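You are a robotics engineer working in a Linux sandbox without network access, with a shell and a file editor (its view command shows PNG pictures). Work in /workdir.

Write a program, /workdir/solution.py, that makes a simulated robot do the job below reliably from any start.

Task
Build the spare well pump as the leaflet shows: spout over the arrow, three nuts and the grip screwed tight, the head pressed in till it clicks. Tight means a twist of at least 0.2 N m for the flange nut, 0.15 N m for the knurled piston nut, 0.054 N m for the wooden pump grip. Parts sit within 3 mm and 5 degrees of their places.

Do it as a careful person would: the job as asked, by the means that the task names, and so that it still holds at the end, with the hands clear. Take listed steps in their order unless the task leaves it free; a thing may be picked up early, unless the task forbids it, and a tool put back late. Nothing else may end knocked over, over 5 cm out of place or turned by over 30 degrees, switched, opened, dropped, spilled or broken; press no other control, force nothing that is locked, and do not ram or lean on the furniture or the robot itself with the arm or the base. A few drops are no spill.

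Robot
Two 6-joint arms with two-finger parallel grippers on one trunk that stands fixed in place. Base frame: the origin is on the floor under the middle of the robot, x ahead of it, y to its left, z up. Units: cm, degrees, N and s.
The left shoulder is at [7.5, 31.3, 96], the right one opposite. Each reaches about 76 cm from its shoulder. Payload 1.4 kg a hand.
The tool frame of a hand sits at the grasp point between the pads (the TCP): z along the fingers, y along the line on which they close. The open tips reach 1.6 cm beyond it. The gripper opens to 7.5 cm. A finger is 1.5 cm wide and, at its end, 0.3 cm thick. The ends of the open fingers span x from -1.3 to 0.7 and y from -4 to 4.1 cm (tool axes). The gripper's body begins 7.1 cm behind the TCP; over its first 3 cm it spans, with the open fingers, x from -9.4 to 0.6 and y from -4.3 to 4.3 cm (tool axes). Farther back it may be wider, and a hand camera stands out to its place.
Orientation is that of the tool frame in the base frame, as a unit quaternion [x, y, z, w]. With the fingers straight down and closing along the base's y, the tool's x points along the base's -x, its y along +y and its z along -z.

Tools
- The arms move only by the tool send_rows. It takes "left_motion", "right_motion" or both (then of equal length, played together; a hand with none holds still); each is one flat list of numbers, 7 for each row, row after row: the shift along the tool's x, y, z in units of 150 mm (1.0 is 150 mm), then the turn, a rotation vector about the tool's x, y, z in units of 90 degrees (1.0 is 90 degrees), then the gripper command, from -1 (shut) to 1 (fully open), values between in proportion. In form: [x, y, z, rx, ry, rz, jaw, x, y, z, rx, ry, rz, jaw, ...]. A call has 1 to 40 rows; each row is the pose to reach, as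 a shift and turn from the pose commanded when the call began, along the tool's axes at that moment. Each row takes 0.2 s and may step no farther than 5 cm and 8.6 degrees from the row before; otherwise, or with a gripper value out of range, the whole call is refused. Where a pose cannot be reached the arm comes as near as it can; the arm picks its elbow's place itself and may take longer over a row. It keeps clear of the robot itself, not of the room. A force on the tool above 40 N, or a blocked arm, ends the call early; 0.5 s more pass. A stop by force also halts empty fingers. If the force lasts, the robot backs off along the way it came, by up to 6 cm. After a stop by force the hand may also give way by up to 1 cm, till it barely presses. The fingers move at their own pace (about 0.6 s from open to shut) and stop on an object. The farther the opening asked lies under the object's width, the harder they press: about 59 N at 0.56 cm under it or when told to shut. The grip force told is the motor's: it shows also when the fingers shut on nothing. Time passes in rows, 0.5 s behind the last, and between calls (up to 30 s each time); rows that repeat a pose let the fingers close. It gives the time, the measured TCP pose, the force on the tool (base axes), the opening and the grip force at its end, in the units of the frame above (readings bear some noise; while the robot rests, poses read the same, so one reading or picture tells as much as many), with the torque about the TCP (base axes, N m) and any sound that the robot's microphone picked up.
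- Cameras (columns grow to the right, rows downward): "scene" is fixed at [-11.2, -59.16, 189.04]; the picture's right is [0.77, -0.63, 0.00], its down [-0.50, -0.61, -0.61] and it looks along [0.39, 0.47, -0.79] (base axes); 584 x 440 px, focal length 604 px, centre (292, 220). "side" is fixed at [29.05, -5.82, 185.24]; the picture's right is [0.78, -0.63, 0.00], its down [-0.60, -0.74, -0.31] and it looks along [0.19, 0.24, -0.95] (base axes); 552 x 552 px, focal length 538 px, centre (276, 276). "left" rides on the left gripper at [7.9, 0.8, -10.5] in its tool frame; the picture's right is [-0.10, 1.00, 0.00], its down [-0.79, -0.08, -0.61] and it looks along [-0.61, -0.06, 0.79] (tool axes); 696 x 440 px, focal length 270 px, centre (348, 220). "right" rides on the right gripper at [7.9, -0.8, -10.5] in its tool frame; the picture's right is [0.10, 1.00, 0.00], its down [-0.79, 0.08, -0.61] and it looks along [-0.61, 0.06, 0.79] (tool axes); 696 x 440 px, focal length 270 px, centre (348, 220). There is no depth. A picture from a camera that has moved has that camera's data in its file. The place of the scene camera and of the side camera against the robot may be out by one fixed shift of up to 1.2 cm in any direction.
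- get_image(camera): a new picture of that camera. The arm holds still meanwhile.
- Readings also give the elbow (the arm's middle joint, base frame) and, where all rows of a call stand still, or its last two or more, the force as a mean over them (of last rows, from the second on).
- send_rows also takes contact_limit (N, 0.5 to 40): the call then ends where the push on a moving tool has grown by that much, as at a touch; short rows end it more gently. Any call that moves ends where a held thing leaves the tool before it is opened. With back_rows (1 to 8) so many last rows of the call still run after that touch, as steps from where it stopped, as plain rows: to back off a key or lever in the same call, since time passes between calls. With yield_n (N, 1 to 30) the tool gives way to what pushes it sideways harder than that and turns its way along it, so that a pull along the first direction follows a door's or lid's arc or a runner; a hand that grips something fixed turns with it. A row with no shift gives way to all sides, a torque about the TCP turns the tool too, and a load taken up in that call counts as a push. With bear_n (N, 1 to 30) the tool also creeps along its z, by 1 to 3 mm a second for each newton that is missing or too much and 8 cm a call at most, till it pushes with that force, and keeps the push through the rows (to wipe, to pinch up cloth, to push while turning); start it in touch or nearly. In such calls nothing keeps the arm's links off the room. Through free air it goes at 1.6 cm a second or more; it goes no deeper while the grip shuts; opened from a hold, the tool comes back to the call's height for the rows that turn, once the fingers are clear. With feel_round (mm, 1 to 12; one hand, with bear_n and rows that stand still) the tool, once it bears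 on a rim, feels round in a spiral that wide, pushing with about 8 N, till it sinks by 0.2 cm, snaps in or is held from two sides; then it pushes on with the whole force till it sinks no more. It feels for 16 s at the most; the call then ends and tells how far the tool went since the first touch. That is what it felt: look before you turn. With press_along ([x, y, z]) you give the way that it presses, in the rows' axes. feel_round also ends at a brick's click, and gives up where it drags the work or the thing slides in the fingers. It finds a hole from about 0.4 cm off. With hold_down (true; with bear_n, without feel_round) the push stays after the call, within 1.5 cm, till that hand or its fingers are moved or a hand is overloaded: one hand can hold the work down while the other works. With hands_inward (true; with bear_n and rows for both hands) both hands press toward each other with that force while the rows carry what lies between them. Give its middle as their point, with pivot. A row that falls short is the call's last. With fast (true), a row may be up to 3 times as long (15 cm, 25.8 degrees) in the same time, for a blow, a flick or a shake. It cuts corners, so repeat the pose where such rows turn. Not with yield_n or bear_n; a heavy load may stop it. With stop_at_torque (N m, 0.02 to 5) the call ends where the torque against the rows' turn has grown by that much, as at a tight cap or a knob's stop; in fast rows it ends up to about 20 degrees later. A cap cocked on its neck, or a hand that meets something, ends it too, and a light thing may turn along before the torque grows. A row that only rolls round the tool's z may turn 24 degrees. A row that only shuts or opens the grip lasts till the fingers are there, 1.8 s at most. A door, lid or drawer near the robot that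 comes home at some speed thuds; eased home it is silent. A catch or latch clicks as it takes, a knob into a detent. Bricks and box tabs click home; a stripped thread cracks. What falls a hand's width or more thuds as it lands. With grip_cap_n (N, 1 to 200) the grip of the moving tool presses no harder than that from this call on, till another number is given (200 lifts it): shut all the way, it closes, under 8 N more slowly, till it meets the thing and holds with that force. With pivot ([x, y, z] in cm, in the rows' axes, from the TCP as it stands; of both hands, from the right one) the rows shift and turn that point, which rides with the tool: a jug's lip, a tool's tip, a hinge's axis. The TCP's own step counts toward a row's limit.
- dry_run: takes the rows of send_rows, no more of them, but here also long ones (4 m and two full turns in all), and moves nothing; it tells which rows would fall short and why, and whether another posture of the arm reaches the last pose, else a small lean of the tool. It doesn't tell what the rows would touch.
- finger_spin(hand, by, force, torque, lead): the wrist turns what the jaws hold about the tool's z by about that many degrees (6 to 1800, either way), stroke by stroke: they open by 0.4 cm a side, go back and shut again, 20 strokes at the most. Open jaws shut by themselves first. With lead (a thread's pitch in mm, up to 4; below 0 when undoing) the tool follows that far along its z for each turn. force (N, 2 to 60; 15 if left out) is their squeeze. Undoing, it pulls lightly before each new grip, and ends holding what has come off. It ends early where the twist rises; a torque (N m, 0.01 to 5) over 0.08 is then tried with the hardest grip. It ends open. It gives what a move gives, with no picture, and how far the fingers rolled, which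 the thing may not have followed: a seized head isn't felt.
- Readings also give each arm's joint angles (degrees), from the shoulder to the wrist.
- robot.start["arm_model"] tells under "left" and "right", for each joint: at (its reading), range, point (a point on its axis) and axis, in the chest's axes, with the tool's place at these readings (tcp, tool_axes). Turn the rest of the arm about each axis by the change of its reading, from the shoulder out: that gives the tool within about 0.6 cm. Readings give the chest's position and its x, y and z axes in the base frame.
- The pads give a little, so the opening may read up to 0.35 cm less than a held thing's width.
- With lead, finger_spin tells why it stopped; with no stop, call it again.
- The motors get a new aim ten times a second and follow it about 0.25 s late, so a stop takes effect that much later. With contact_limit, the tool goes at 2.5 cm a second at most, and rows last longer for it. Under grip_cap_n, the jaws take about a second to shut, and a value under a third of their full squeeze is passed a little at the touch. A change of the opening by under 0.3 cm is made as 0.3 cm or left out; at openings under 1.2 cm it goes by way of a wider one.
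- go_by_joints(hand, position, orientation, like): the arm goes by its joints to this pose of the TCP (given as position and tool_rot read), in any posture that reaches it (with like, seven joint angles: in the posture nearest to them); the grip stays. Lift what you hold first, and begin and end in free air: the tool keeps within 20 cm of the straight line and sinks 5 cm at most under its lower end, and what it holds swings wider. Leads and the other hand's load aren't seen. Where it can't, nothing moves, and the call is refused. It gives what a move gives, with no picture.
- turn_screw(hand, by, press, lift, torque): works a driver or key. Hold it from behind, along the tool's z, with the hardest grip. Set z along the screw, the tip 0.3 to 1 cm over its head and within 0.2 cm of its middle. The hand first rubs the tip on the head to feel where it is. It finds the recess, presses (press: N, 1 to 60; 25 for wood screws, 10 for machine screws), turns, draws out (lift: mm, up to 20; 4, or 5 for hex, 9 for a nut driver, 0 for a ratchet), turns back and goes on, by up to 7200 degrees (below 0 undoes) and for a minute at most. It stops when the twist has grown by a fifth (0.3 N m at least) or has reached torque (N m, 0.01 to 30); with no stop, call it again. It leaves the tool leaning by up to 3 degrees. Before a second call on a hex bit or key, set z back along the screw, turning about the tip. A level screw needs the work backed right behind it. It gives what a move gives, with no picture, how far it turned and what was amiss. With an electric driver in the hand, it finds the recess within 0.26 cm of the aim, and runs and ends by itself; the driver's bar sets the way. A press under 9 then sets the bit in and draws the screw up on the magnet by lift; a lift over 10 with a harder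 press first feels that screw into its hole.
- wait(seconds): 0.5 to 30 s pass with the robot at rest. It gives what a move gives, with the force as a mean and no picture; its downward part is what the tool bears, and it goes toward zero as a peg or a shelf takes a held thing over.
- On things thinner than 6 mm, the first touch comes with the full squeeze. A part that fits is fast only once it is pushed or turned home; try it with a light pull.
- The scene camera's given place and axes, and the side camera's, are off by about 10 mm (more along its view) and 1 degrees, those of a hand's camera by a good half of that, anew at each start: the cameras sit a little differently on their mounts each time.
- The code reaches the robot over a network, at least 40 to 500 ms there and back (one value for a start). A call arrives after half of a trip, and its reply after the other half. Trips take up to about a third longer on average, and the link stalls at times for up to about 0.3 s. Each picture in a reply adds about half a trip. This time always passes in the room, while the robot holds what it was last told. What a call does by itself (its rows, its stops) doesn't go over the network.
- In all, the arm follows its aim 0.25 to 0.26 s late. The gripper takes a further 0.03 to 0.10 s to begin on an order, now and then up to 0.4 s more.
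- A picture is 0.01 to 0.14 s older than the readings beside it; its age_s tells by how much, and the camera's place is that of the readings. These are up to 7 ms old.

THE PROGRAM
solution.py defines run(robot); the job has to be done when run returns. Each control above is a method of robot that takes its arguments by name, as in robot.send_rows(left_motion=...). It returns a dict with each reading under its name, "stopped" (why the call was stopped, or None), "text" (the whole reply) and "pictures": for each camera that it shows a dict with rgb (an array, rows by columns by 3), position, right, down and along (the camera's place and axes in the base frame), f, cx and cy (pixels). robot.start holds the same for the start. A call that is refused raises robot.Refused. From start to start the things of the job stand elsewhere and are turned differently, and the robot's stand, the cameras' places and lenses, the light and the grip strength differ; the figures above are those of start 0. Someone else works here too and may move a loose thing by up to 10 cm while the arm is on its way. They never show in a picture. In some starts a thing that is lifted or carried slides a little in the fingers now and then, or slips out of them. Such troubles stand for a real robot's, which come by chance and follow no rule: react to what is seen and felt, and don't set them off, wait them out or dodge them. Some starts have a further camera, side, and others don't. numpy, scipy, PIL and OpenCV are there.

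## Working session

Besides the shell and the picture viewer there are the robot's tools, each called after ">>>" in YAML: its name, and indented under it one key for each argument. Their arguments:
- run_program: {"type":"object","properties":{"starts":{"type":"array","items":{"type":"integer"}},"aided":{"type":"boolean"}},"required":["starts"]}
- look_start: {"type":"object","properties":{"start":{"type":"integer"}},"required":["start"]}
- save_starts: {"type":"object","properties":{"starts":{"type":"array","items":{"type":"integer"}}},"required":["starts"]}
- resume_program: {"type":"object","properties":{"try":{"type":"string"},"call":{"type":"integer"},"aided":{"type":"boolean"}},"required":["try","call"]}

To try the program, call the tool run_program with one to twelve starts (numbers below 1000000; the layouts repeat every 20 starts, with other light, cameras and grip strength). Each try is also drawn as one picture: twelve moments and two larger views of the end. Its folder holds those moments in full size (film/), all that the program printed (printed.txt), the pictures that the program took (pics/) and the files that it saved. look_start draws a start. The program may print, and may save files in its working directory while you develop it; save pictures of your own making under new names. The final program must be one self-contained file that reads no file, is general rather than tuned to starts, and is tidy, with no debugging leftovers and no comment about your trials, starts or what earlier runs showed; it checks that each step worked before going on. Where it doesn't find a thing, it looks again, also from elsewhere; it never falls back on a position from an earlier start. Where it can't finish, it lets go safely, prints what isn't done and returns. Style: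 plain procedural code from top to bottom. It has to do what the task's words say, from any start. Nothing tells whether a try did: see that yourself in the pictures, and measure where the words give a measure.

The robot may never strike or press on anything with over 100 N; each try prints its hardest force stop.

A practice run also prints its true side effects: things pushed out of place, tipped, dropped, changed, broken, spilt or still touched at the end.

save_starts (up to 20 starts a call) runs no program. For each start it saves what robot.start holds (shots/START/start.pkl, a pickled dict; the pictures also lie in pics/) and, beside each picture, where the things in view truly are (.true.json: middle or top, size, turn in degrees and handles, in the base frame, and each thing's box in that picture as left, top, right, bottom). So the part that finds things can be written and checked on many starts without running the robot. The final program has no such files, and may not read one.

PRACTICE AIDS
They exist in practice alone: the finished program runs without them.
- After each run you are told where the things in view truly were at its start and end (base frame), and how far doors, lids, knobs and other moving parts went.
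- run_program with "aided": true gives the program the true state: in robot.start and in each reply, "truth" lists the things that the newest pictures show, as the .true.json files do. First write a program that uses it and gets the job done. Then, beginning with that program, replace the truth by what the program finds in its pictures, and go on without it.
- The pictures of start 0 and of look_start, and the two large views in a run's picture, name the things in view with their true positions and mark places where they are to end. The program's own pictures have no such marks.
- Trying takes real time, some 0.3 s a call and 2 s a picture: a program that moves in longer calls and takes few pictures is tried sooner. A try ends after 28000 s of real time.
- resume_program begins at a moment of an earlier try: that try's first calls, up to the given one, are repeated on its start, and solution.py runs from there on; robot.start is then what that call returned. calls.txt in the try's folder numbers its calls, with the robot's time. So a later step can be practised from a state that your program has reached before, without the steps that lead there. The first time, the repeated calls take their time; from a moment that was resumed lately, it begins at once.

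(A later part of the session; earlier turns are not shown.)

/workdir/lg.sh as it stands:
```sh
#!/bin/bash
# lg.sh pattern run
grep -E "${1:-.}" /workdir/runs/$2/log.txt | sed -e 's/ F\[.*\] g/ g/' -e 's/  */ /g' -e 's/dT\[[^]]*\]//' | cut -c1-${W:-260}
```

View /workdir/v/a.png

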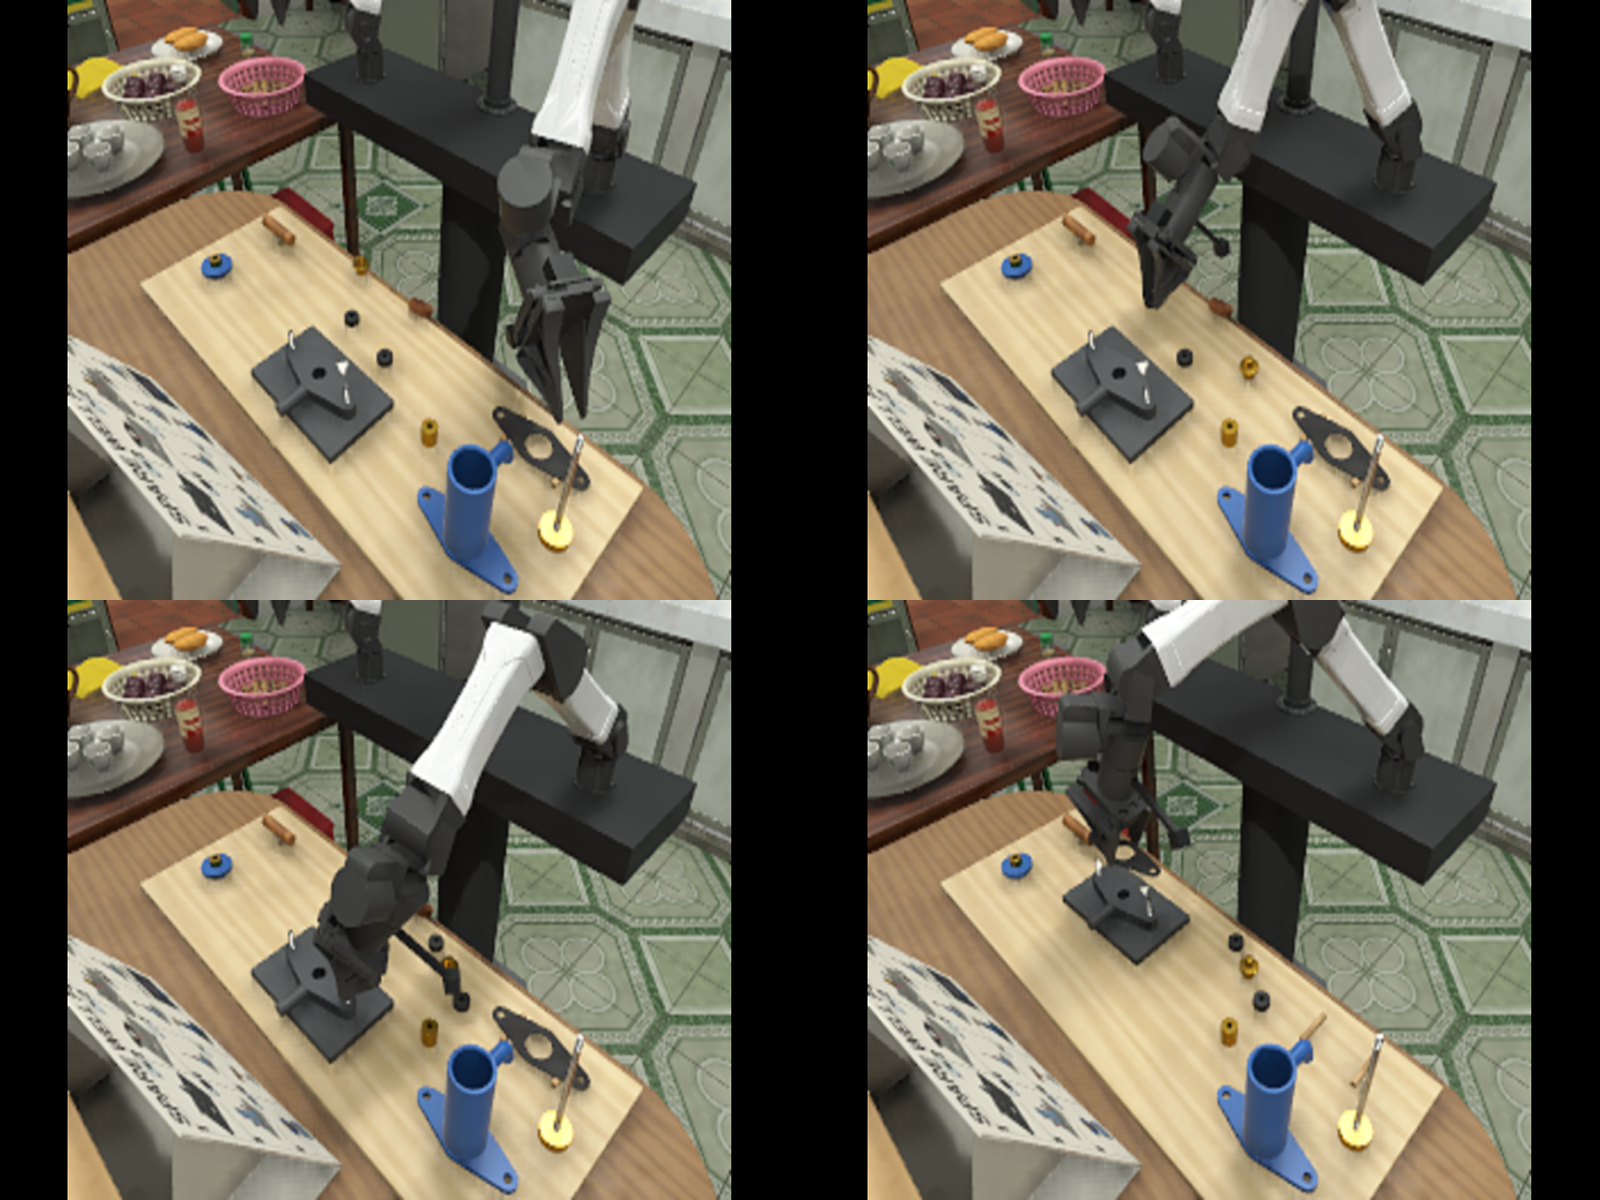

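```bash
cd /workdir; W=200 ./lg.sh "^(>>>>|!!!!|==|    [a-z]+[0-9]? depth|>> felt|>> set_down)" 057_start107 | tail -32; W=250 ./lg.sh "." 057_start107 | awk '/>>>> press the head/,/!!!!/' | head -90
```

```text
>>>> put the second flange nut on
 nut2 depth 1.03 (-0.01 6.57 5.37 tilt0.7@-136 yaw175.6)
== s5 call 300 t 380 real 942
>>>> tighten the flange nuts
>> felt left nut1 0.06
>> felt left nut1 0.30
>> felt left nut1 0.41
>> felt right nut2 0.32
>> felt right nut2 0.65
 barrel depth 2.59 (-0.02 0.12 3.81 tilt0.1@31 yaw-0.4)
== s6 call 403 t 615 real 1660
>>>> put the piston in
 piston depth 10.20 (-0.01 0.19 6.06 tilt0.2@-78 yaw138.0)
== s7 call 447 t 662 real 1748
>>>> put the seal on
 seal depth 15.05 (-0.03 0.19 7.50 tilt0.9@108 yaw-146.8)
== s8 call 493 t 716 real 1864
>>>> put the knurled nut on
 knurl depth 14.10 (-0.05 0.28 8.43 tilt0.4@-54 yaw136.8)
== s9 call 534 t 760 real 1958
>>>> tighten the knurled nut
>> felt right knurl 0.18
>> felt right knurl 0.23
>> felt right knurl 0.21
 knurl depth 14.85 (-0.05 0.11 7.66 tilt1.0@-73 yaw134.6)
== s10 call 670 t 979 real 2545
>>>> press the head in
!!!! Trouble('the head does not go in') ['press_head', 'bring_in', 'enter']
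>> set_down right head
== survey2 call 823 t 1147 real 2985
>>>> press the head in
!!!! Trouble('the head does not go in') ['press_head', 'bring_in', 'enter']
>>>> press the head in
>> reach right head (55.30 -17.22 75.25 h29.9 p44.9 r-0.4)
>> park left
#671 t983 l n9 (27.07 38.14 100.96 h-10.0 p20.2 r-0.2) lag[ 0.08 0.15 -0. ] [-0.2 -0.2 0. ] g7.5/0.0 
#672 t986 r n8 (53.31 -18.61 78.65 h30.1 p45.8 r-0.4) lag[0.39 0. 0.54] [ 0.4 -0.6 0.1] g7.5/0.0 
#673 t986 r n1 (52.94 -18.70 78.04 h29.8 p44.8 r-0.5) lag[ 0.11 -0.08 -0.04] [-0.2 -0. -0.2] g7.5/0.1 
#674 look r  boar:346/94 head:572/95 barr:489/77 foot:825/83 grip:176/98 nut2:152/82 righ:299/98 |
>> expect head 572/0.95/0.46
#675 t988 r n2 (54.20 -17.50 76.24 h29.7 p44.5 r-0.5) lag[ 0.05 -0.17 -0.06] [-0.3 0.2 -0. ] g7.5/0.0 
#676 look r  boar:283/94 head:628/96 barr:258/79 foot:735/90 nut2:169/84 righ:299/100 |
#677 t990 r n1 (55.08 -17.05 75.16 h29.8 p44.1 r-0.5) lag[-0.04 -0.24 -0.09] [-0.6 0.5 0.1] g7.5/0.1 
#678 t990 r n1 (55.16 -16.97 75.16 h29.4 p44.9 r-0.3) lag[-0.01 -0.26 -0.13] [-0.2 0.2 -0.2] g7.5/0.0 
#679 t991 r n1 (55.16 -16.90 75.14 h29.4 p44.9 r-0.3) lag[-0. -0.25 -0.19] [-0.2 0.2 -0.3] g7.5/0.1 
#680 t992 r n1 (55.12 -16.81 75.15 h29.5 p44.9 r-0.4) lag[-0.04 -0.19 -0.23] [-0.2 0.2 -0.4] g7.5/0.0 
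#681 t994 r n3 (55.12 -16.81 75.15 h29.5 p44.9 r-0.4) lag[-0.04 -0.19 -0.23] [-0.2 0.2 -0.4] g5.7/49.7 {'grip_cap_n': 200} 
#682 t995 r n2 (55.02 -16.78 78.45 h29.6 p44.4 r-0.5) lag[-0.28 -0.21 -0.52] [-0.6 1.2 -0.1] g5.7/49.7 
#683 look r  boar:281/100 head:643/93 barr:438/93 foot:827/84 nut2:179/85 righ:268/98 | head d[-0.28 -0.13 0.03] off[ 4.46 -24. -19.25] tilt0.6
>> expect head 643/0.93/0.37
#684 t998 r n9 (48.26 5.11 100.79 h39.6 p44.3 r-0.8) lag[ 0.14 -0.01 -0.37] [-0.8 0.7 -0.4] g5.7/50.5 
#685 t999 r n1 (50.73 7.21 99.55 h39.7 p44.6 r-0.9) lag[ 0.11 -0.04 -0.34] [-0.5 0.5 -0.4] g5.7/50.3 
>> watch left
#686 t1002 l n7 (40.87 15.78 103.68 h-39.9 p64.7 r-0.0) lag[0.03 0.11 0.2 ] [0.2 0.3 0.1] g7.5/0.1 
#687 look l  boar:60/100 head:167/96 barr:229/81 pist:165/98 left:232/96 | head d[ 0.06 0.01 -0.16] off[0.31 0.16 1.77] tilt1.5
#688 look r  boar:423/100 head:588/96 barr:379/81 pist:150/86 righ:268/98 | head d[-0.06 0.01 0.08] off[0.32 0.15 1.81] tilt0.9
>> expect head 167/0.96/0.95 588/0.96/0.84
>> enter right head
#689 t1003 r n1 (50.52 6.98 97.76 h39.7 p45.1 r-1.0) lag[ 0.07 -0.18 -0.54] [-0.8 0.7 -0.3] g5.7/50.0 
#690 t1004 r n1 (50.43 7.16 97.87 h39.8 p45.1 r-1.1) lag[ 0.14 -0.06 -0.69] [-1.2 0.9 -0.5] g5.7/50.0 
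#691 t1005 r n1 (50.30 6.98 97.96 h39.8 p45.7 r-0.9) lag[ 0.05 -0.2 -0.66] [-0.9 0.6 -0.5] g5.7/49.7 
#692 t1006 r n1 (50.38 7.09 98.20 h40.2 p45.9 r-0.9) lag[ 0.11 -0.13 -0.45] [-0.7 0.4 -0.2] g5.7/50.2 
#693 t1006 r n1 (50.33 7.06 98.04 h40.0 p45.6 r-0.7) lag[ 0.07 -0.15 -0.55] [-0.7 0.6 -0.3] g5.7/50.4 
#694 look l  head:158/96 barr:230/84 pist:148/98 left:222/89 | head d[-0.01 -0. -0.01] off[-0.11 0.03 0.32] tilt0.2
#695 look r  boar:428/100 head:605/96 barr:599/85 pist:110/82 righ:268/100 | head d[ 0.01 -0.02 0.01] off[-0.05 -0.02 0.33] tilt0.2
>> sinks right head 0.7
#696 t1009 r n7 (50.79 7.45 97.69 h40.0 p47.5 r-0.7) lag[0.48 0.21 0.21] [ 0.6 -0.8 -0.3] g5.7/50.1 
#697 look l  head:148/93 barr:236/80 pist:85/86 left:213/93 | head d[0.06 0.05 0.17] off[0.47 0.51 0.18] tilt3.4
#698 look r  boar:363/100 head:609/87 barr:593/83 pist:114/80 righ:268/98 | head d[ 0.01 -0.01 -0.02] off[0.48 0.5 0.15] tilt3.6
#699 t1015 r n21 (50.48 7.08 97.61 h39.9 p44.4 r-1.0) lag[0.98 0.54 1.11] [ 1.7 -2.5 -0.4] g5.7/49.4 
#700 t1017 r n5 (50.85 7.56 97.77 h40.0 p46.3 r-0.9) lag[0.5 0.33 0.56] [ 0.8 -1.2 -0.3] g5.7/50.0 
#701 look l  head:141/86 barr:220/86 pist:79/83 left:239/92 | head d[0.04 0.03 0.09] off[0.41 0.51 0.22] tilt3.0
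#702 look r  boar:385/100 head:649/85 barr:582/85 pist:112/80 righ:268/98 | head d[ 0.02 -0.02 -0.02] off[0.45 0.46 0.2 ] tilt3.0
#703 t1020 r n6 (50.44 7.16 98.44 h40.1 p43.6 r-0.9) lag[ 0.04 -0.14 -0.53] [-0.6 0.5 -0.2] g5.7/49.9 
#704 look l  head:153/93 barr:220/84 pist:162/98 left:229/96 | head d[-0.12 -0.11 -0.11] off[-0.1 0.05 0.68] tilt1.6
#705 look r  boar:484/100 head:636/97 barr:589/89 pist:142/86 righ:268/96 | head d[-0.01 0. 0.01] off[-0. -0.04 0.69] tilt1.5
#706 t1022 r n1 (50.29 7.15 97.86 h40.1 p44.8 r-1.0) lag[ 0.04 -0.14 -0.73] [-1. 0.6 -0.3] g5.7/49.7 
#707 t1022 r n1 (50.31 7.14 97.96 h40.1 p45.0 r-0.9) lag[ 0.04 -0.15 -0.69] [-0.9 0.6 -0.2] g5.7/50.1 
#708 look l  head:163/89 barr:218/86 pist:142/98 left:226/94 | head d[-0.02 -0.02 -0.03] off[-0.09 0.02 0.24] tilt0.1
#709 look r  boar:453/100 head:630/97 barr:598/95 pist:123/86 righ:268/96 | head d[ 0.01 -0.02 -0.01] off[-0.01 -0.07 0.23] tilt0.1
#710 t1024 r n1 (50.29 7.15 97.96 h39.9 p44.9 r-0.9) lag[ 0.08 -0.16 -0.7 ] [-0.9 0.7 -0.4] g5.7/50.2 
#711 look l  head:150/87 barr:216/85 pist:138/97 left:227/94 | head d[-0. -0.01 -0.01] off[-0.06 -0.01 0.26] tilt0.1
#712 look r  boar:444/100 head:635/96 barr:591/84 pist:119/85 righ:268/98 | head d[ 0.01 -0.01 0. ] off[-0.01 -0.06 0.27] tilt0.1
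#713 t1026 r n1 (50.27 7.20 97.99 h39.9 p44.9 r-0.9) lag[ 0.07 -0.14 -0.66] [-1. 0.7 -0.4] g5.7/49.8 
#714 look l  head:161/88 barr:221/84 pist:139/97 left:227/91 | head d[ 0. 0. -0.] off[-0.05 0.01 0.31] tilt0.1
#715 look r  boar:448/100 head:644/96 barr:602/79 pist:129/87 righ:268/96 | head d[ 0.01 -0.01 -0. ] off[ 0.02 -0.05 0.31] tilt0.1
#716 t1027 r n1 (50.17 7.22 97.93 h40.1 p45.0 r-0.9) lag[ 0.01 -0.15 -0.71] [-0.9 0.6 -0.2] g5.7/50.2 
#717 t1028 r n1 (50.16 7.20 97.96 h40.1 p45.0 r-0.9) lag[-0.02 -0.18 -0.72] [-0.9 0.6 -0.2] g5.7/49.6 
#718 t1029 r n1 (50.24 7.28 98.19 h40.0 p45.2 r-0.9) lag[ 0.02 -0.12 -0.52] [-0.8 0.4 -0.3] g5.7/49.8 
#719 t1030 r n1 (50.24 7.29 98.19 h40.0 p45.2 r-0.9) lag[ 0.02 -0.1 -0.45] [-0.7 0.3 -0.3] g5.7/49.7 
#720 t1031 r n1 (50.25 7.29 98.19 h40.0 p45.2 r-0.9) lag[ 0.03 -0.09 -0.38] [-0.7 0.3 -0.3] g5.7/50.4 
#721 t1032 r n1 (50.23 7.26 98.07 h40.0 p45.0 r-0.7) lag[ 0.03 -0.1 -0.44] [-0.6 0.5 -0.3] g5.7/50.3 
#722 look l  head:163/97 barr:220/88 pist:142/97 left:227/91 | head d[ 0. 0. -0.02] off[-0.06 0.06 0.37] tilt0.2
#723 look r  boar:462/100 head:644/98 barr:592/67 pist:104/80 righ:268/96 | head d[-0.02 0.02 0. ] off[-0.1 0.1 0.37] tilt0.2
#724 t1033 r n1 (50.31 7.16 98.05 h40.1 p44.9 r-0.6) lag[ 0.06 -0.15 -0.47] [-0.6 0.6 -0.2] g5.7/50.1 
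#725 look l  head:150/85 barr:218/87 pist:148/98 left:227/94 | head d[ 0.01 0. -0. ] off[-0.03 0. 0.36] tilt0.3
#726 look r  boar:455/98 head:634/98 barr:572/54 pist:105/80 righ:268/94 | head d[-0.03 0.02 -0.01] off[ 0.08 -0.11 0.36] tilt0.4
>> sinks right head 0.7
#727 t1036 r n8 (50.69 7.81 97.73 h40.2 p46.9 r-0.6) lag[0.53 0.36 0.33] [ 0.7 -0.9 -0.1] g5.7/50.0 
#728 look l  head:140/88 barr:218/85 pist:86/85 left:236/96 | head d[0.12 0.11 0.19] off[0.55 0.61 0.25] tilt3.2
#729 look r  boar:382/100 head:607/85 barr:565/84 pist:142/86 righ:268/98 | head d[ 0.04 -0.03 -0.03] off[0.46 0.69 0.22] tilt3.4
#730 t1042 r n21 (50.45 7.38 97.61 h40.0 p44.1 r-0.8) lag[0.92 0.7 1.17] [ 1.9 -2.5 -0.2] g5.7/49.5 
#731 t1044 r n5 (50.92 7.71 97.77 h40.2 p46.0 r-0.8) lag[0.55 0.34 0.64] [ 1. -1.2 -0.1] g5.7/49.7 
#732 look l  head:143/85 barr:220/86 pist:125/96 left:244/90 | head d[0.03 0.01 0.03] off[0.38 0.32 0.18] tilt1.6
#733 look r  boar:396/98 head:608/95 barr:562/77 pist:71/59 righ:268/94 | head d[-0.06 0.01 -0.02] off[0.4 0.26 0.17] tilt1.3
#734 t1047 r n6 (50.49 7.59 98.52 h40.3 p44.6 r-0.8) lag[ 0.01 -0.05 -0.43] [-0.8 0.6 0. ] g5.7/49.9 
#735 look l  head:155/92 barr:222/85 pist:73/74 left:233/96 | head d[-0.11 -0.1 -0.11] off[-0.17 -0.01 0.74] tilt1.0
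#736 look r  boar:460/100 head:642/97 barr:544/93 pist:150/86 righ:268/100 | head d[ 0.02 -0.01 0.02] off[-0.17 -0. 0.75] tilt0.8
#737 t1048 r n1 (50.53 7.52 97.90 h40.0 p45.0 r-0.6) lag[-0.03 -0.13 -0.63] [-0.8 0.6 -0.3] g5.7/50.0 
#738 t1049 r n1 (50.61 7.53 97.90 h40.0 p45.2 r-0.7) lag[ 0.02 -0.12 -0.69] [-0.8 0.6 -0.2] g5.7/50.3 
#739 t1050 r n1 (50.60 7.50 98.04 h40.0 p45.2 r-0.7) lag[ 0.02 -0.14 -0.61] [-0.8 0.6 -0.2] g5.7/50.1 
#740 look l  head:133/82 barr:215/87 pist:70/77 left:235/94 | head d[-0.01 -0. -0.02] off[-0.02 -0. 0.32] tilt0.1
#741 look r  boar:439/100 head:643/98 barr:608/93 pist:126/86 righ:268/96 | head d[-0.05 0.03 -0.02] off[-0.08 0.03 0.31] tilt0.2
>> sinks right head 0.7
#742 t1053 r n7 (51.00 7.92 97.72 h40.1 p46.8 r-0.7) lag[0.39 0.28 0.18] [ 0.3 -0.7 -0.2] g5.7/50.1 
#743 look l  head:153/92 barr:222/86 pist:151/100 left:244/94 | head d[0.11 0.09 0.17] off[0.43 0.44 0.22] tilt2.9
#744 look r  boar:366/100 head:590/84 barr:547/82 pist:109/78 righ:268/98 | head d[-0.01 0.01 -0.01] off[0.42 0.44 0.2 ] tilt3.1
#745 t1059 r n21 (50.79 7.76 97.66 h40.1 p44.5 r-0.7) lag[0.96 0.71 1.12] [ 2. -2.7 -0.1] g5.7/49.6 
#746 t1060 r n5 (51.16 8.11 97.80 h40.1 p46.2 r-0.8) lag[0.49 0.38 0.56] [ 0.8 -1.3 -0.2] g5.7/49.7 
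#747 look l  head:178/94 barr:219/84 pist:141/98 left:252/93 | head d[ 0.01 -0. 0.02] off[0.47 0.47 0.22] tilt1.8
#748 look r  boar:381/100 head:616/91 barr:503/87 pist:125/83 righ:268/96 | head d[ 0.01 -0.02 -0.02] off[0.41 0.52 0.19] tilt1.7
#749 t1063 r n6 (50.85 7.63 98.52 h40.0 p44.4 r-0.7) lag[ 0.08 -0.1 -0.54] [-0.9 0.5 -0.2] g5.7/50.0 
```

```bash
cd /workdir; cat src/b_shapes.py | sed -n 1,60p; python dev/mont.py 057_start107 694 695 697 698 725 726 -c 450 250 950 750 -s 1.2 -n 3
```

```text
# ---------------------------------------------------------------- the shapes of the parts and of the hand

# The rod's grey is either dark or bright like steel, which also stands for all other colours.
WOOD, DARK, BLUE, BRASS, LEATHER, HANDLE, TABLE, GREY, STEEL = range(9)
STUD_Y, STUD_TOP, FLANGE_TOP, GASKET_WIDTH, BARREL_HEIGHT, ROD_TOP = 6.6, 6.4, 3.5, 6.16, 12.45, 16.5
ALONG_X, ALONG_Y = turn(Y, 90), turn(X, -90)
OPEN = 7.5


def flange_outline():
    a = np.linspace(-1.32, 1.32, 11)
    end = np.c_[-1.28 * np.sin(a), STUD_Y + 1.28 * np.cos(a)]
    return np.vstack([(3.08, 0), end, (-3.08, 0), -end])


def gasket_shape(squash):
    """The rubber gasket, narrowed to some share of its width as it is between the fingers."""
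    scale = (squash, 1, 1)
    holes = [circle(1.9, 0.3)] + [circle(0.54, 0.3, y=y, corners=16) for y in (STUD_Y, -STUD_Y)]
    return shape([slab(flange_outline() * scale[:2], 0, 0.3, DARK)] + [mark(hole * scale) for hole in holes], 0.3)


SHAPES = {
    'board': shape([slab(rectangle(-15.9, 15.9, -41.9, 41.9), -1.2, 0, WOOD, rims=(False, True))], 1.0),
    'foot': shape([slab(rectangle(-6.12, 6.12, -9.95, 9.95), 0, 1.42, DARK),
                   slab(flange_outline(), 1.42, FLANGE_TOP, DARK),
                   tube(0.36, FLANGE_TOP, STUD_TOP - 0.05, STEEL, y=STUD_Y),
                   tube(0.36, FLANGE_TOP, STUD_TOP - 0.05, STEEL, y=-STUD_Y),
                   tube(0.92, -7.5, -2.5, DARK, x=-2.5, frame=ALONG_X, rims=(True, False)),
                   mark(circle(1.05, FLANGE_TOP)), mark(level([(3.43, 1.28), (3.43, -1.28), (5.5, 0)], 1.42))], 0.3),
    'gasket': gasket_shape(1.0),
    'barrel': shape([slab(flange_outline(), 0, 0.74, BLUE), tube(2.78, 0.74, BARREL_HEIGHT, BLUE),
                     tube(0.92, 2.3, 6.2, BLUE, x=-9.55, frame=ALONG_X, rims=(False, False)),
                     tube(0.92, 7.18, 9.4, BLUE, x=7.13, rims=(True, False)),
                     mark(circle(2.22, BARREL_HEIGHT)), mark(circle(0.51, 0.74, y=STUD_Y, corners=16)),
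                     mark(circle(0.51, 0.74, y=-STUD_Y, corners=16))], 0.3),
    'poppet': shape([tube(0.87, 0, 1.54, BRASS, rims=(True, False)), tube(1.52, 1.54, 1.94, BRASS),
                     tube(0.63, 1.94, 3.23, BRASS)], 0.2),
    'nut': shape([tube(0.79, 0, 0.5, DARK, rims=(True, False)), tube(1.31, 0.5, 1.57, DARK),
                  mark(circle(0.4, 1.57, corners=16))], 0.2),
    'piston': shape([tube(2.03, 0, 1.39, BRASS), tube(0.39, 1.39, ROD_TOP - 0.05, GREY)], 0.3),
    'seal': shape([tube(2.12, 0, 1.35, LEATHER)], 0.2),
    'knurl': shape([tube(1.19, 0, 2.58, BRASS), mark(circle(0.39, 2.58, corners=16)),
                    mark(circle(0.39, 0, corners=16), -1)], 0.2),
    'head': shape([tube(2.1, 0, 0.78, BLUE, rims=(True, False)), tube(2.88, 0.78, 1.5, BLUE),
                   tube(1.03, 1.5, 2.73, BRASS), mark(circle(0.43, 2.73, corners=16))], 0.2),
    'grip': shape([tube(0.86, 0, 1.8, STEEL, rims=(True, False)),
                   tube(1.08, -4.43, 4.43, HANDLE, y=-2.77, frame=ALONG_Y)], 0.2),
}
SHAPES['nut1'] = SHAPES['nut2'] = SHAPES['nut']
DISC = shape([tube(2.03, 0, 1.39, BRASS)], 0.3)
FAR_STUD = {key: shape([tube(1.3, 0, STUD_TOP, STEEL, y=y)], 5.0) for key, y in (('stud1', STUD_Y), ('stud2', -STUD_Y))}
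LARGE_PARTS = ('foot', 'barrel', 'gasket', 'head', 'grip')
SMALL_PARTS = ('piston', 'poppet', 'knurl', 'seal', 'nut1', 'nut2')
PARTS = ('foot', 'gasket', 'barrel', 'poppet', 'nut1', 'nut2', 'piston', 'seal', 'knurl', 'head', 'grip')

# Cuts through a finger: z, x of its back and of its front, y of its inner and of its outer face.
FINGER_CUTS = ((-6.1, -7.5, 0.92, 0.15, 2.3), (-4.66, -5.57, 0.91, 0.15, 2.0), (-2.98, -3.92, 0.92, 0.06, 1.29),
               (-1.32, -2.76, 0.89, 0.02, 0.61), (1.24, -0.56, 0.87, -0.04, 0.16), (1.6, -0.26, 0.69, 0.0, 0.16))
```

View /workdir/v/a.png

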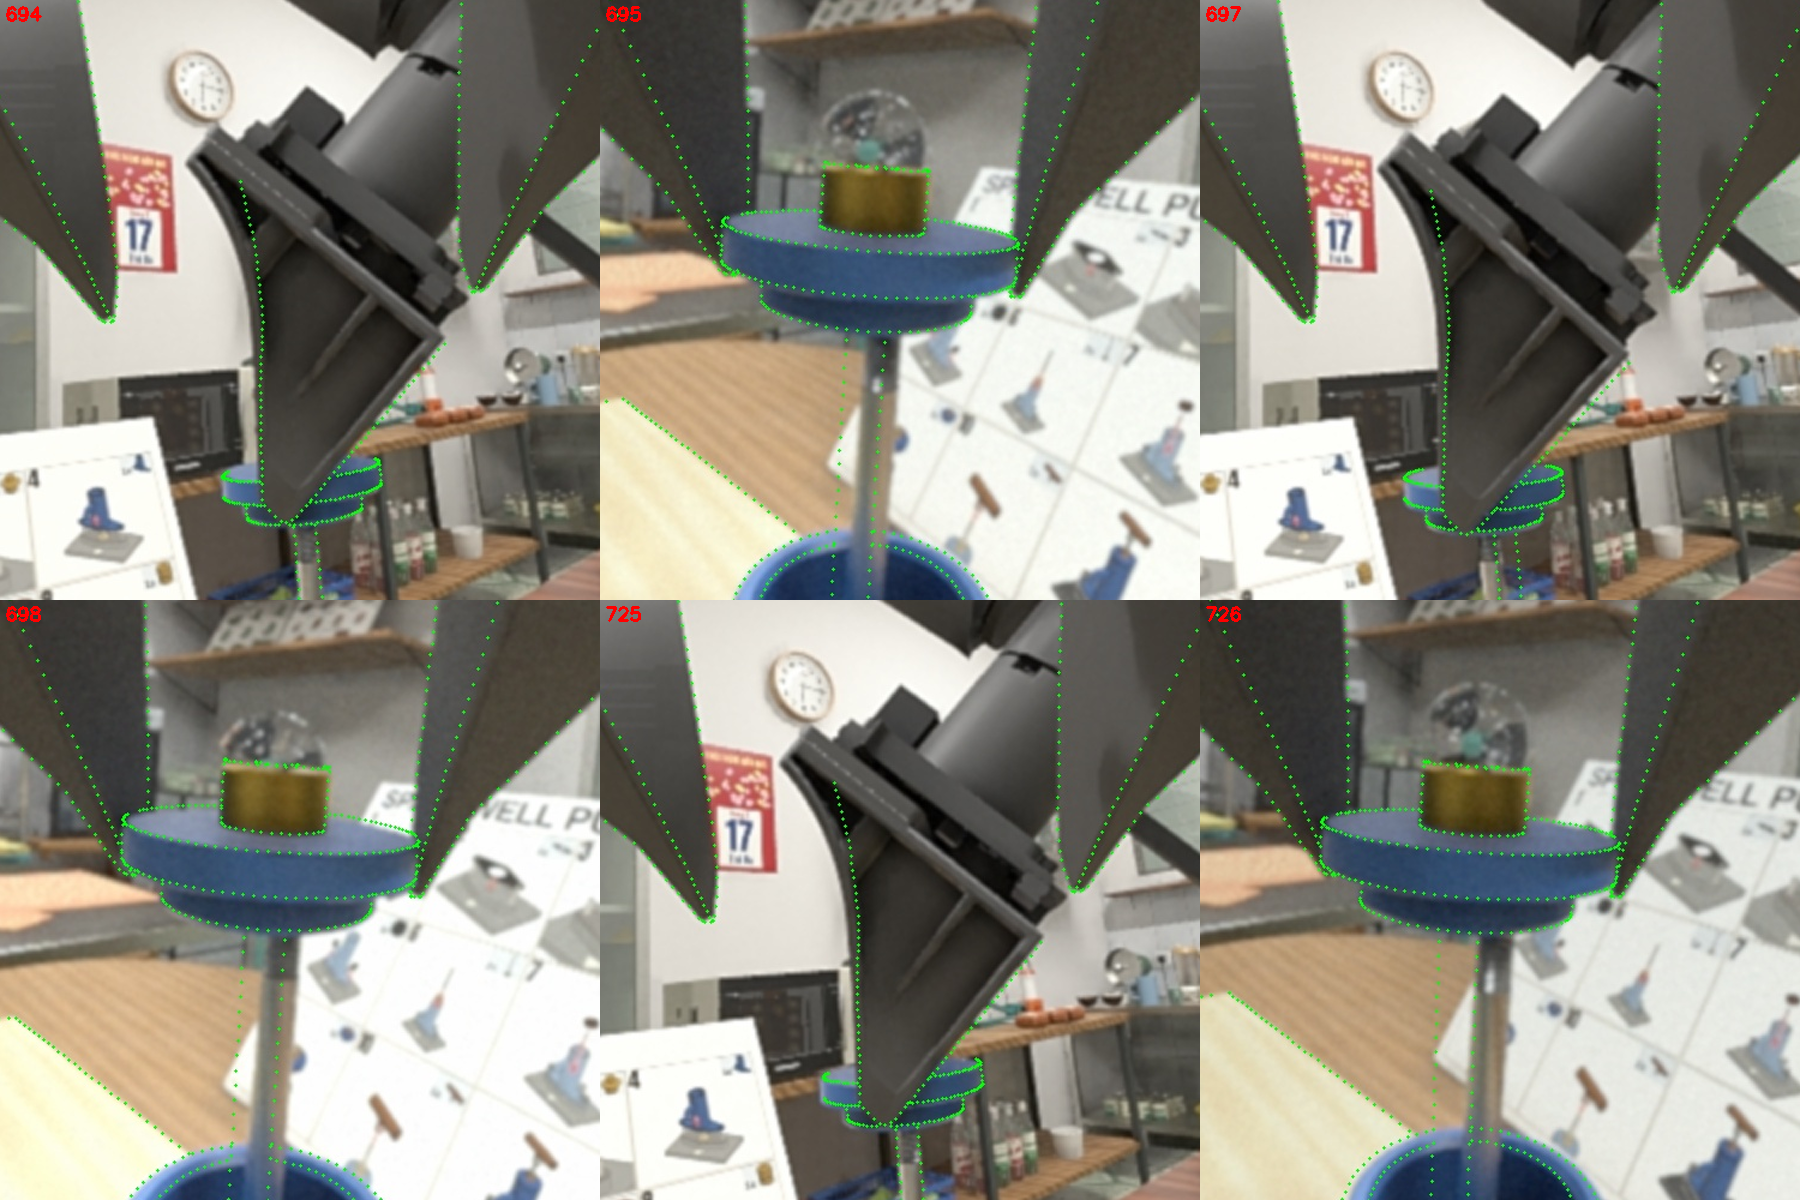

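```bash
cd /workdir; W=200 ./lg.sh "^(>>>>|!!!!|==|    [a-z]+[0-9]? depth|>> felt|>> set_down|>> reach|>> drag|>> lay|>> search)" 057_start110 | cut -c1-150 | sed -n 14,110p; grep -n "heard" runs/057_start110/log.txt | cut -c1-250
```

```text
>> lay seal (50.92 -33.38 72.98 tilt28.0@-90 yaw-90.1)
>> lay poppet (51.69 34.78 73.20 tilt0.0@0 yaw0.0)
>> lay knurl (61.34 3.03 73.20 tilt0.0@0 yaw0.0)
>> search ['piston', 'knurl']
>> lay knurl (61.22 -6.66 73.20 tilt0.0@0 yaw0.0)
== survey1 call 20 t 32 real 99
>> search []
>> search []
>> search ['piston', 'nut2']
>> lay nut2 (30.26 66.08 72.00 tilt0.0@0 yaw0.0)
>> lay piston (33.07 67.59 72.00 tilt0.0@0 yaw0.0)
>> search ['nut2']
>> lay nut2 (40.73 66.59 72.00 tilt0.0@0 yaw0.0)
== survey2 call 39 t 88 real 205
>>>> bring the foot within reach
>> reach left nut1 (46.09 9.98 75.09 h-0.8 p49.9 r0.0)
>> set_down left nut1
>> lay nut1 (37.65 3.56 73.20 tilt0.0@0 yaw-105.4)
>> reach right knurl (60.40 -6.46 75.94 h9.2 p50.1 r0.0)
>> set_down right knurl
>> lay knurl (49.97 -13.86 73.19 tilt0.0@0 yaw-42.1)
>> drag stud2 [ -3.98 -11.32 0. ] left foot (56.03 18.53 73.21 tilt0.5@-31 yaw-179.8) guess (53.18 7.12 73.21 tilt0.5@-41 yaw170.4)
>> reach left stud2 (55.96 12.14 78.94 h-59.8 p39.6 r-0.2)
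>> lay foot (54.14 9.64 73.21 tilt0.5@-40 yaw168.2)
>> drag stud1 [-4.29 -5.64 0. ] left foot (54.03 9.78 73.25 tilt0.4@-39 yaw169.3) guess (51.07 4.02 73.25 tilt0.4@-28 yaw-179.1)
>> reach left stud1 (55.25 16.50 79.03 h-80.7 p39.7 r-0.3)
>> lay foot (51.55 5.67 73.25 tilt0.4@-26 yaw180.0)
== s0 call 100 t 200 real 450
>>>> lay the gasket on
>> reach left gasket (40.13 47.18 75.35 h89.9 p25.0 r-0.1)
 gasket depth 2.88 (0.05 0.00 3.52 tilt0.0@-130 yaw179.8)
== s1 call 159 t 270 real 664
>>>> put the poppet in
>> reach left poppet (50.74 34.91 77.02 h0.5 p39.8 r0.1)
!!!! Trouble('the poppet is not between the fingers') ['lay_in', 'bring_in', 'fetch', 'pick', 'take_hold', 'shut_on']
>> search ['head', 'grip']
>> lay head (54.04 -24.99 73.20 tilt0.0@0 yaw0.0)
>> lay grip (41.33 -22.95 73.23 tilt0.0@0 yaw180.0)
>> search []
>> search ['piston', 'knurl', 'seal', 'nut2']
>> lay piston (39.00 21.96 75.27 tilt96.0@-92 yaw88.5)
>> lay knurl (49.03 -14.81 74.40 tilt90.0@20 yaw20.0)
>> lay seal (51.10 -33.29 72.98 tilt28.0@-90 yaw-90.3)
>> lay nut2 (45.72 15.52 73.20 tilt0.0@0 yaw0.0)
>> search ['knurl']
>> lay knurl (50.05 -14.58 73.20 tilt0.0@0 yaw0.0)
== survey3 call 189 t 319 real 778
>>>> put the poppet in
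>> reach left poppet (52.40 34.79 77.18 h1.8 p40.1 r0.1)
 poppet depth 1.57 (0.01 -0.02 1.93 tilt1.8@-60 yaw131.9)
== s2 call 227 t 388 real 921
>> search ['barrel', 'head']
>> lay barrel (56.53 47.42 73.20 tilt0.0@0 yaw180.0)
>> lay head (54.12 -24.96 73.20 tilt0.0@0 yaw0.0)
>> search []
>> search ['piston', 'knurl', 'nut1', 'nut2']
>> lay knurl (48.97 -14.58 74.40 tilt90.0@0 yaw0.0)
>> lay piston (38.90 21.83 75.27 tilt96.0@-92 yaw88.5)
>> lay nut2 (37.93 3.52 73.20 tilt0.0@0 yaw0.0)
>> lay nut1 (56.11 -12.37 73.20 tilt0.0@0 yaw0.0)
>> search ['knurl', 'nut1', 'nut2']
>> lay knurl (49.94 -14.59 73.20 tilt0.0@0 yaw0.0)
>> lay nut1 (37.94 3.50 73.20 tilt0.0@0 yaw0.0)
>> lay nut2 (56.13 -12.38 73.20 tilt0.0@0 yaw0.0)
== survey4 call 250 t 425 real 1013
>>>> set the barrel on
>> reach left barrel (56.56 47.31 83.88 h-30.0 p44.6 r0.1)
!!!! Trouble('the barrel does not go in') ['lay_in', 'bring_in', 'enter']
>> set_down left barrel
>> lay barrel (48.07 29.20 73.18 tilt0.0@0 yaw157.8)
>> search ['barrel', 'head', 'grip']
>> lay head (54.11 -24.99 73.20 tilt0.0@0 yaw0.0)
>> lay grip (41.40 -22.98 73.23 tilt0.0@0 yaw180.0)
>> search ['barrel']
>> search ['poppet', 'knurl', 'seal', 'nut2']
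>> lay knurl (49.07 -14.93 74.40 tilt90.0@20 yaw20.0)
>> lay seal (51.19 -33.41 72.98 tilt28.0@-90 yaw-90.1)
>> lay poppet (50.08 -5.15 73.20 tilt0.0@0 yaw0.0)
>> lay nut2 (33.31 67.57 72.00 tilt0.0@0 yaw0.0)
>> search ['poppet', 'knurl']
>> lay knurl (50.20 -14.60 73.20 tilt0.0@0 yaw0.0)
>> lay poppet (50.21 -5.26 73.20 tilt0.0@0 yaw0.0)
== survey5 call 418 t 681 real 1769
>> search ['barrel']
>> search ['barrel']
>> search ['poppet', 'nut1', 'nut2']
>> lay nut2 (37.94 3.60 73.20 tilt0.0@0 yaw0.0)
>> lay nut1 (30.41 65.79 72.00 tilt0.0@0 yaw0.0)
>> lay poppet (32.51 66.26 72.00 tilt0.0@0 yaw0.0)
>> search ['piston', 'poppet', 'nut1', 'nut2']
>> lay piston (38.92 21.80 75.27 tilt96.0@-92 yaw88.5)
>> lay nut1 (37.94 3.49 73.20 tilt0.0@0 yaw0.0)
>> lay nut2 (45.97 -12.15 73.20 tilt0.0@0 yaw0.0)
>> lay poppet (50.18 -5.27 73.20 tilt0.0@0 yaw0.0)
== survey6 call 436 t 736 real 1874
>>>> put the poppet in
>> reach right poppet (50.35 -5.82 76.95 h79.8 p40.0 r-0.0)
```

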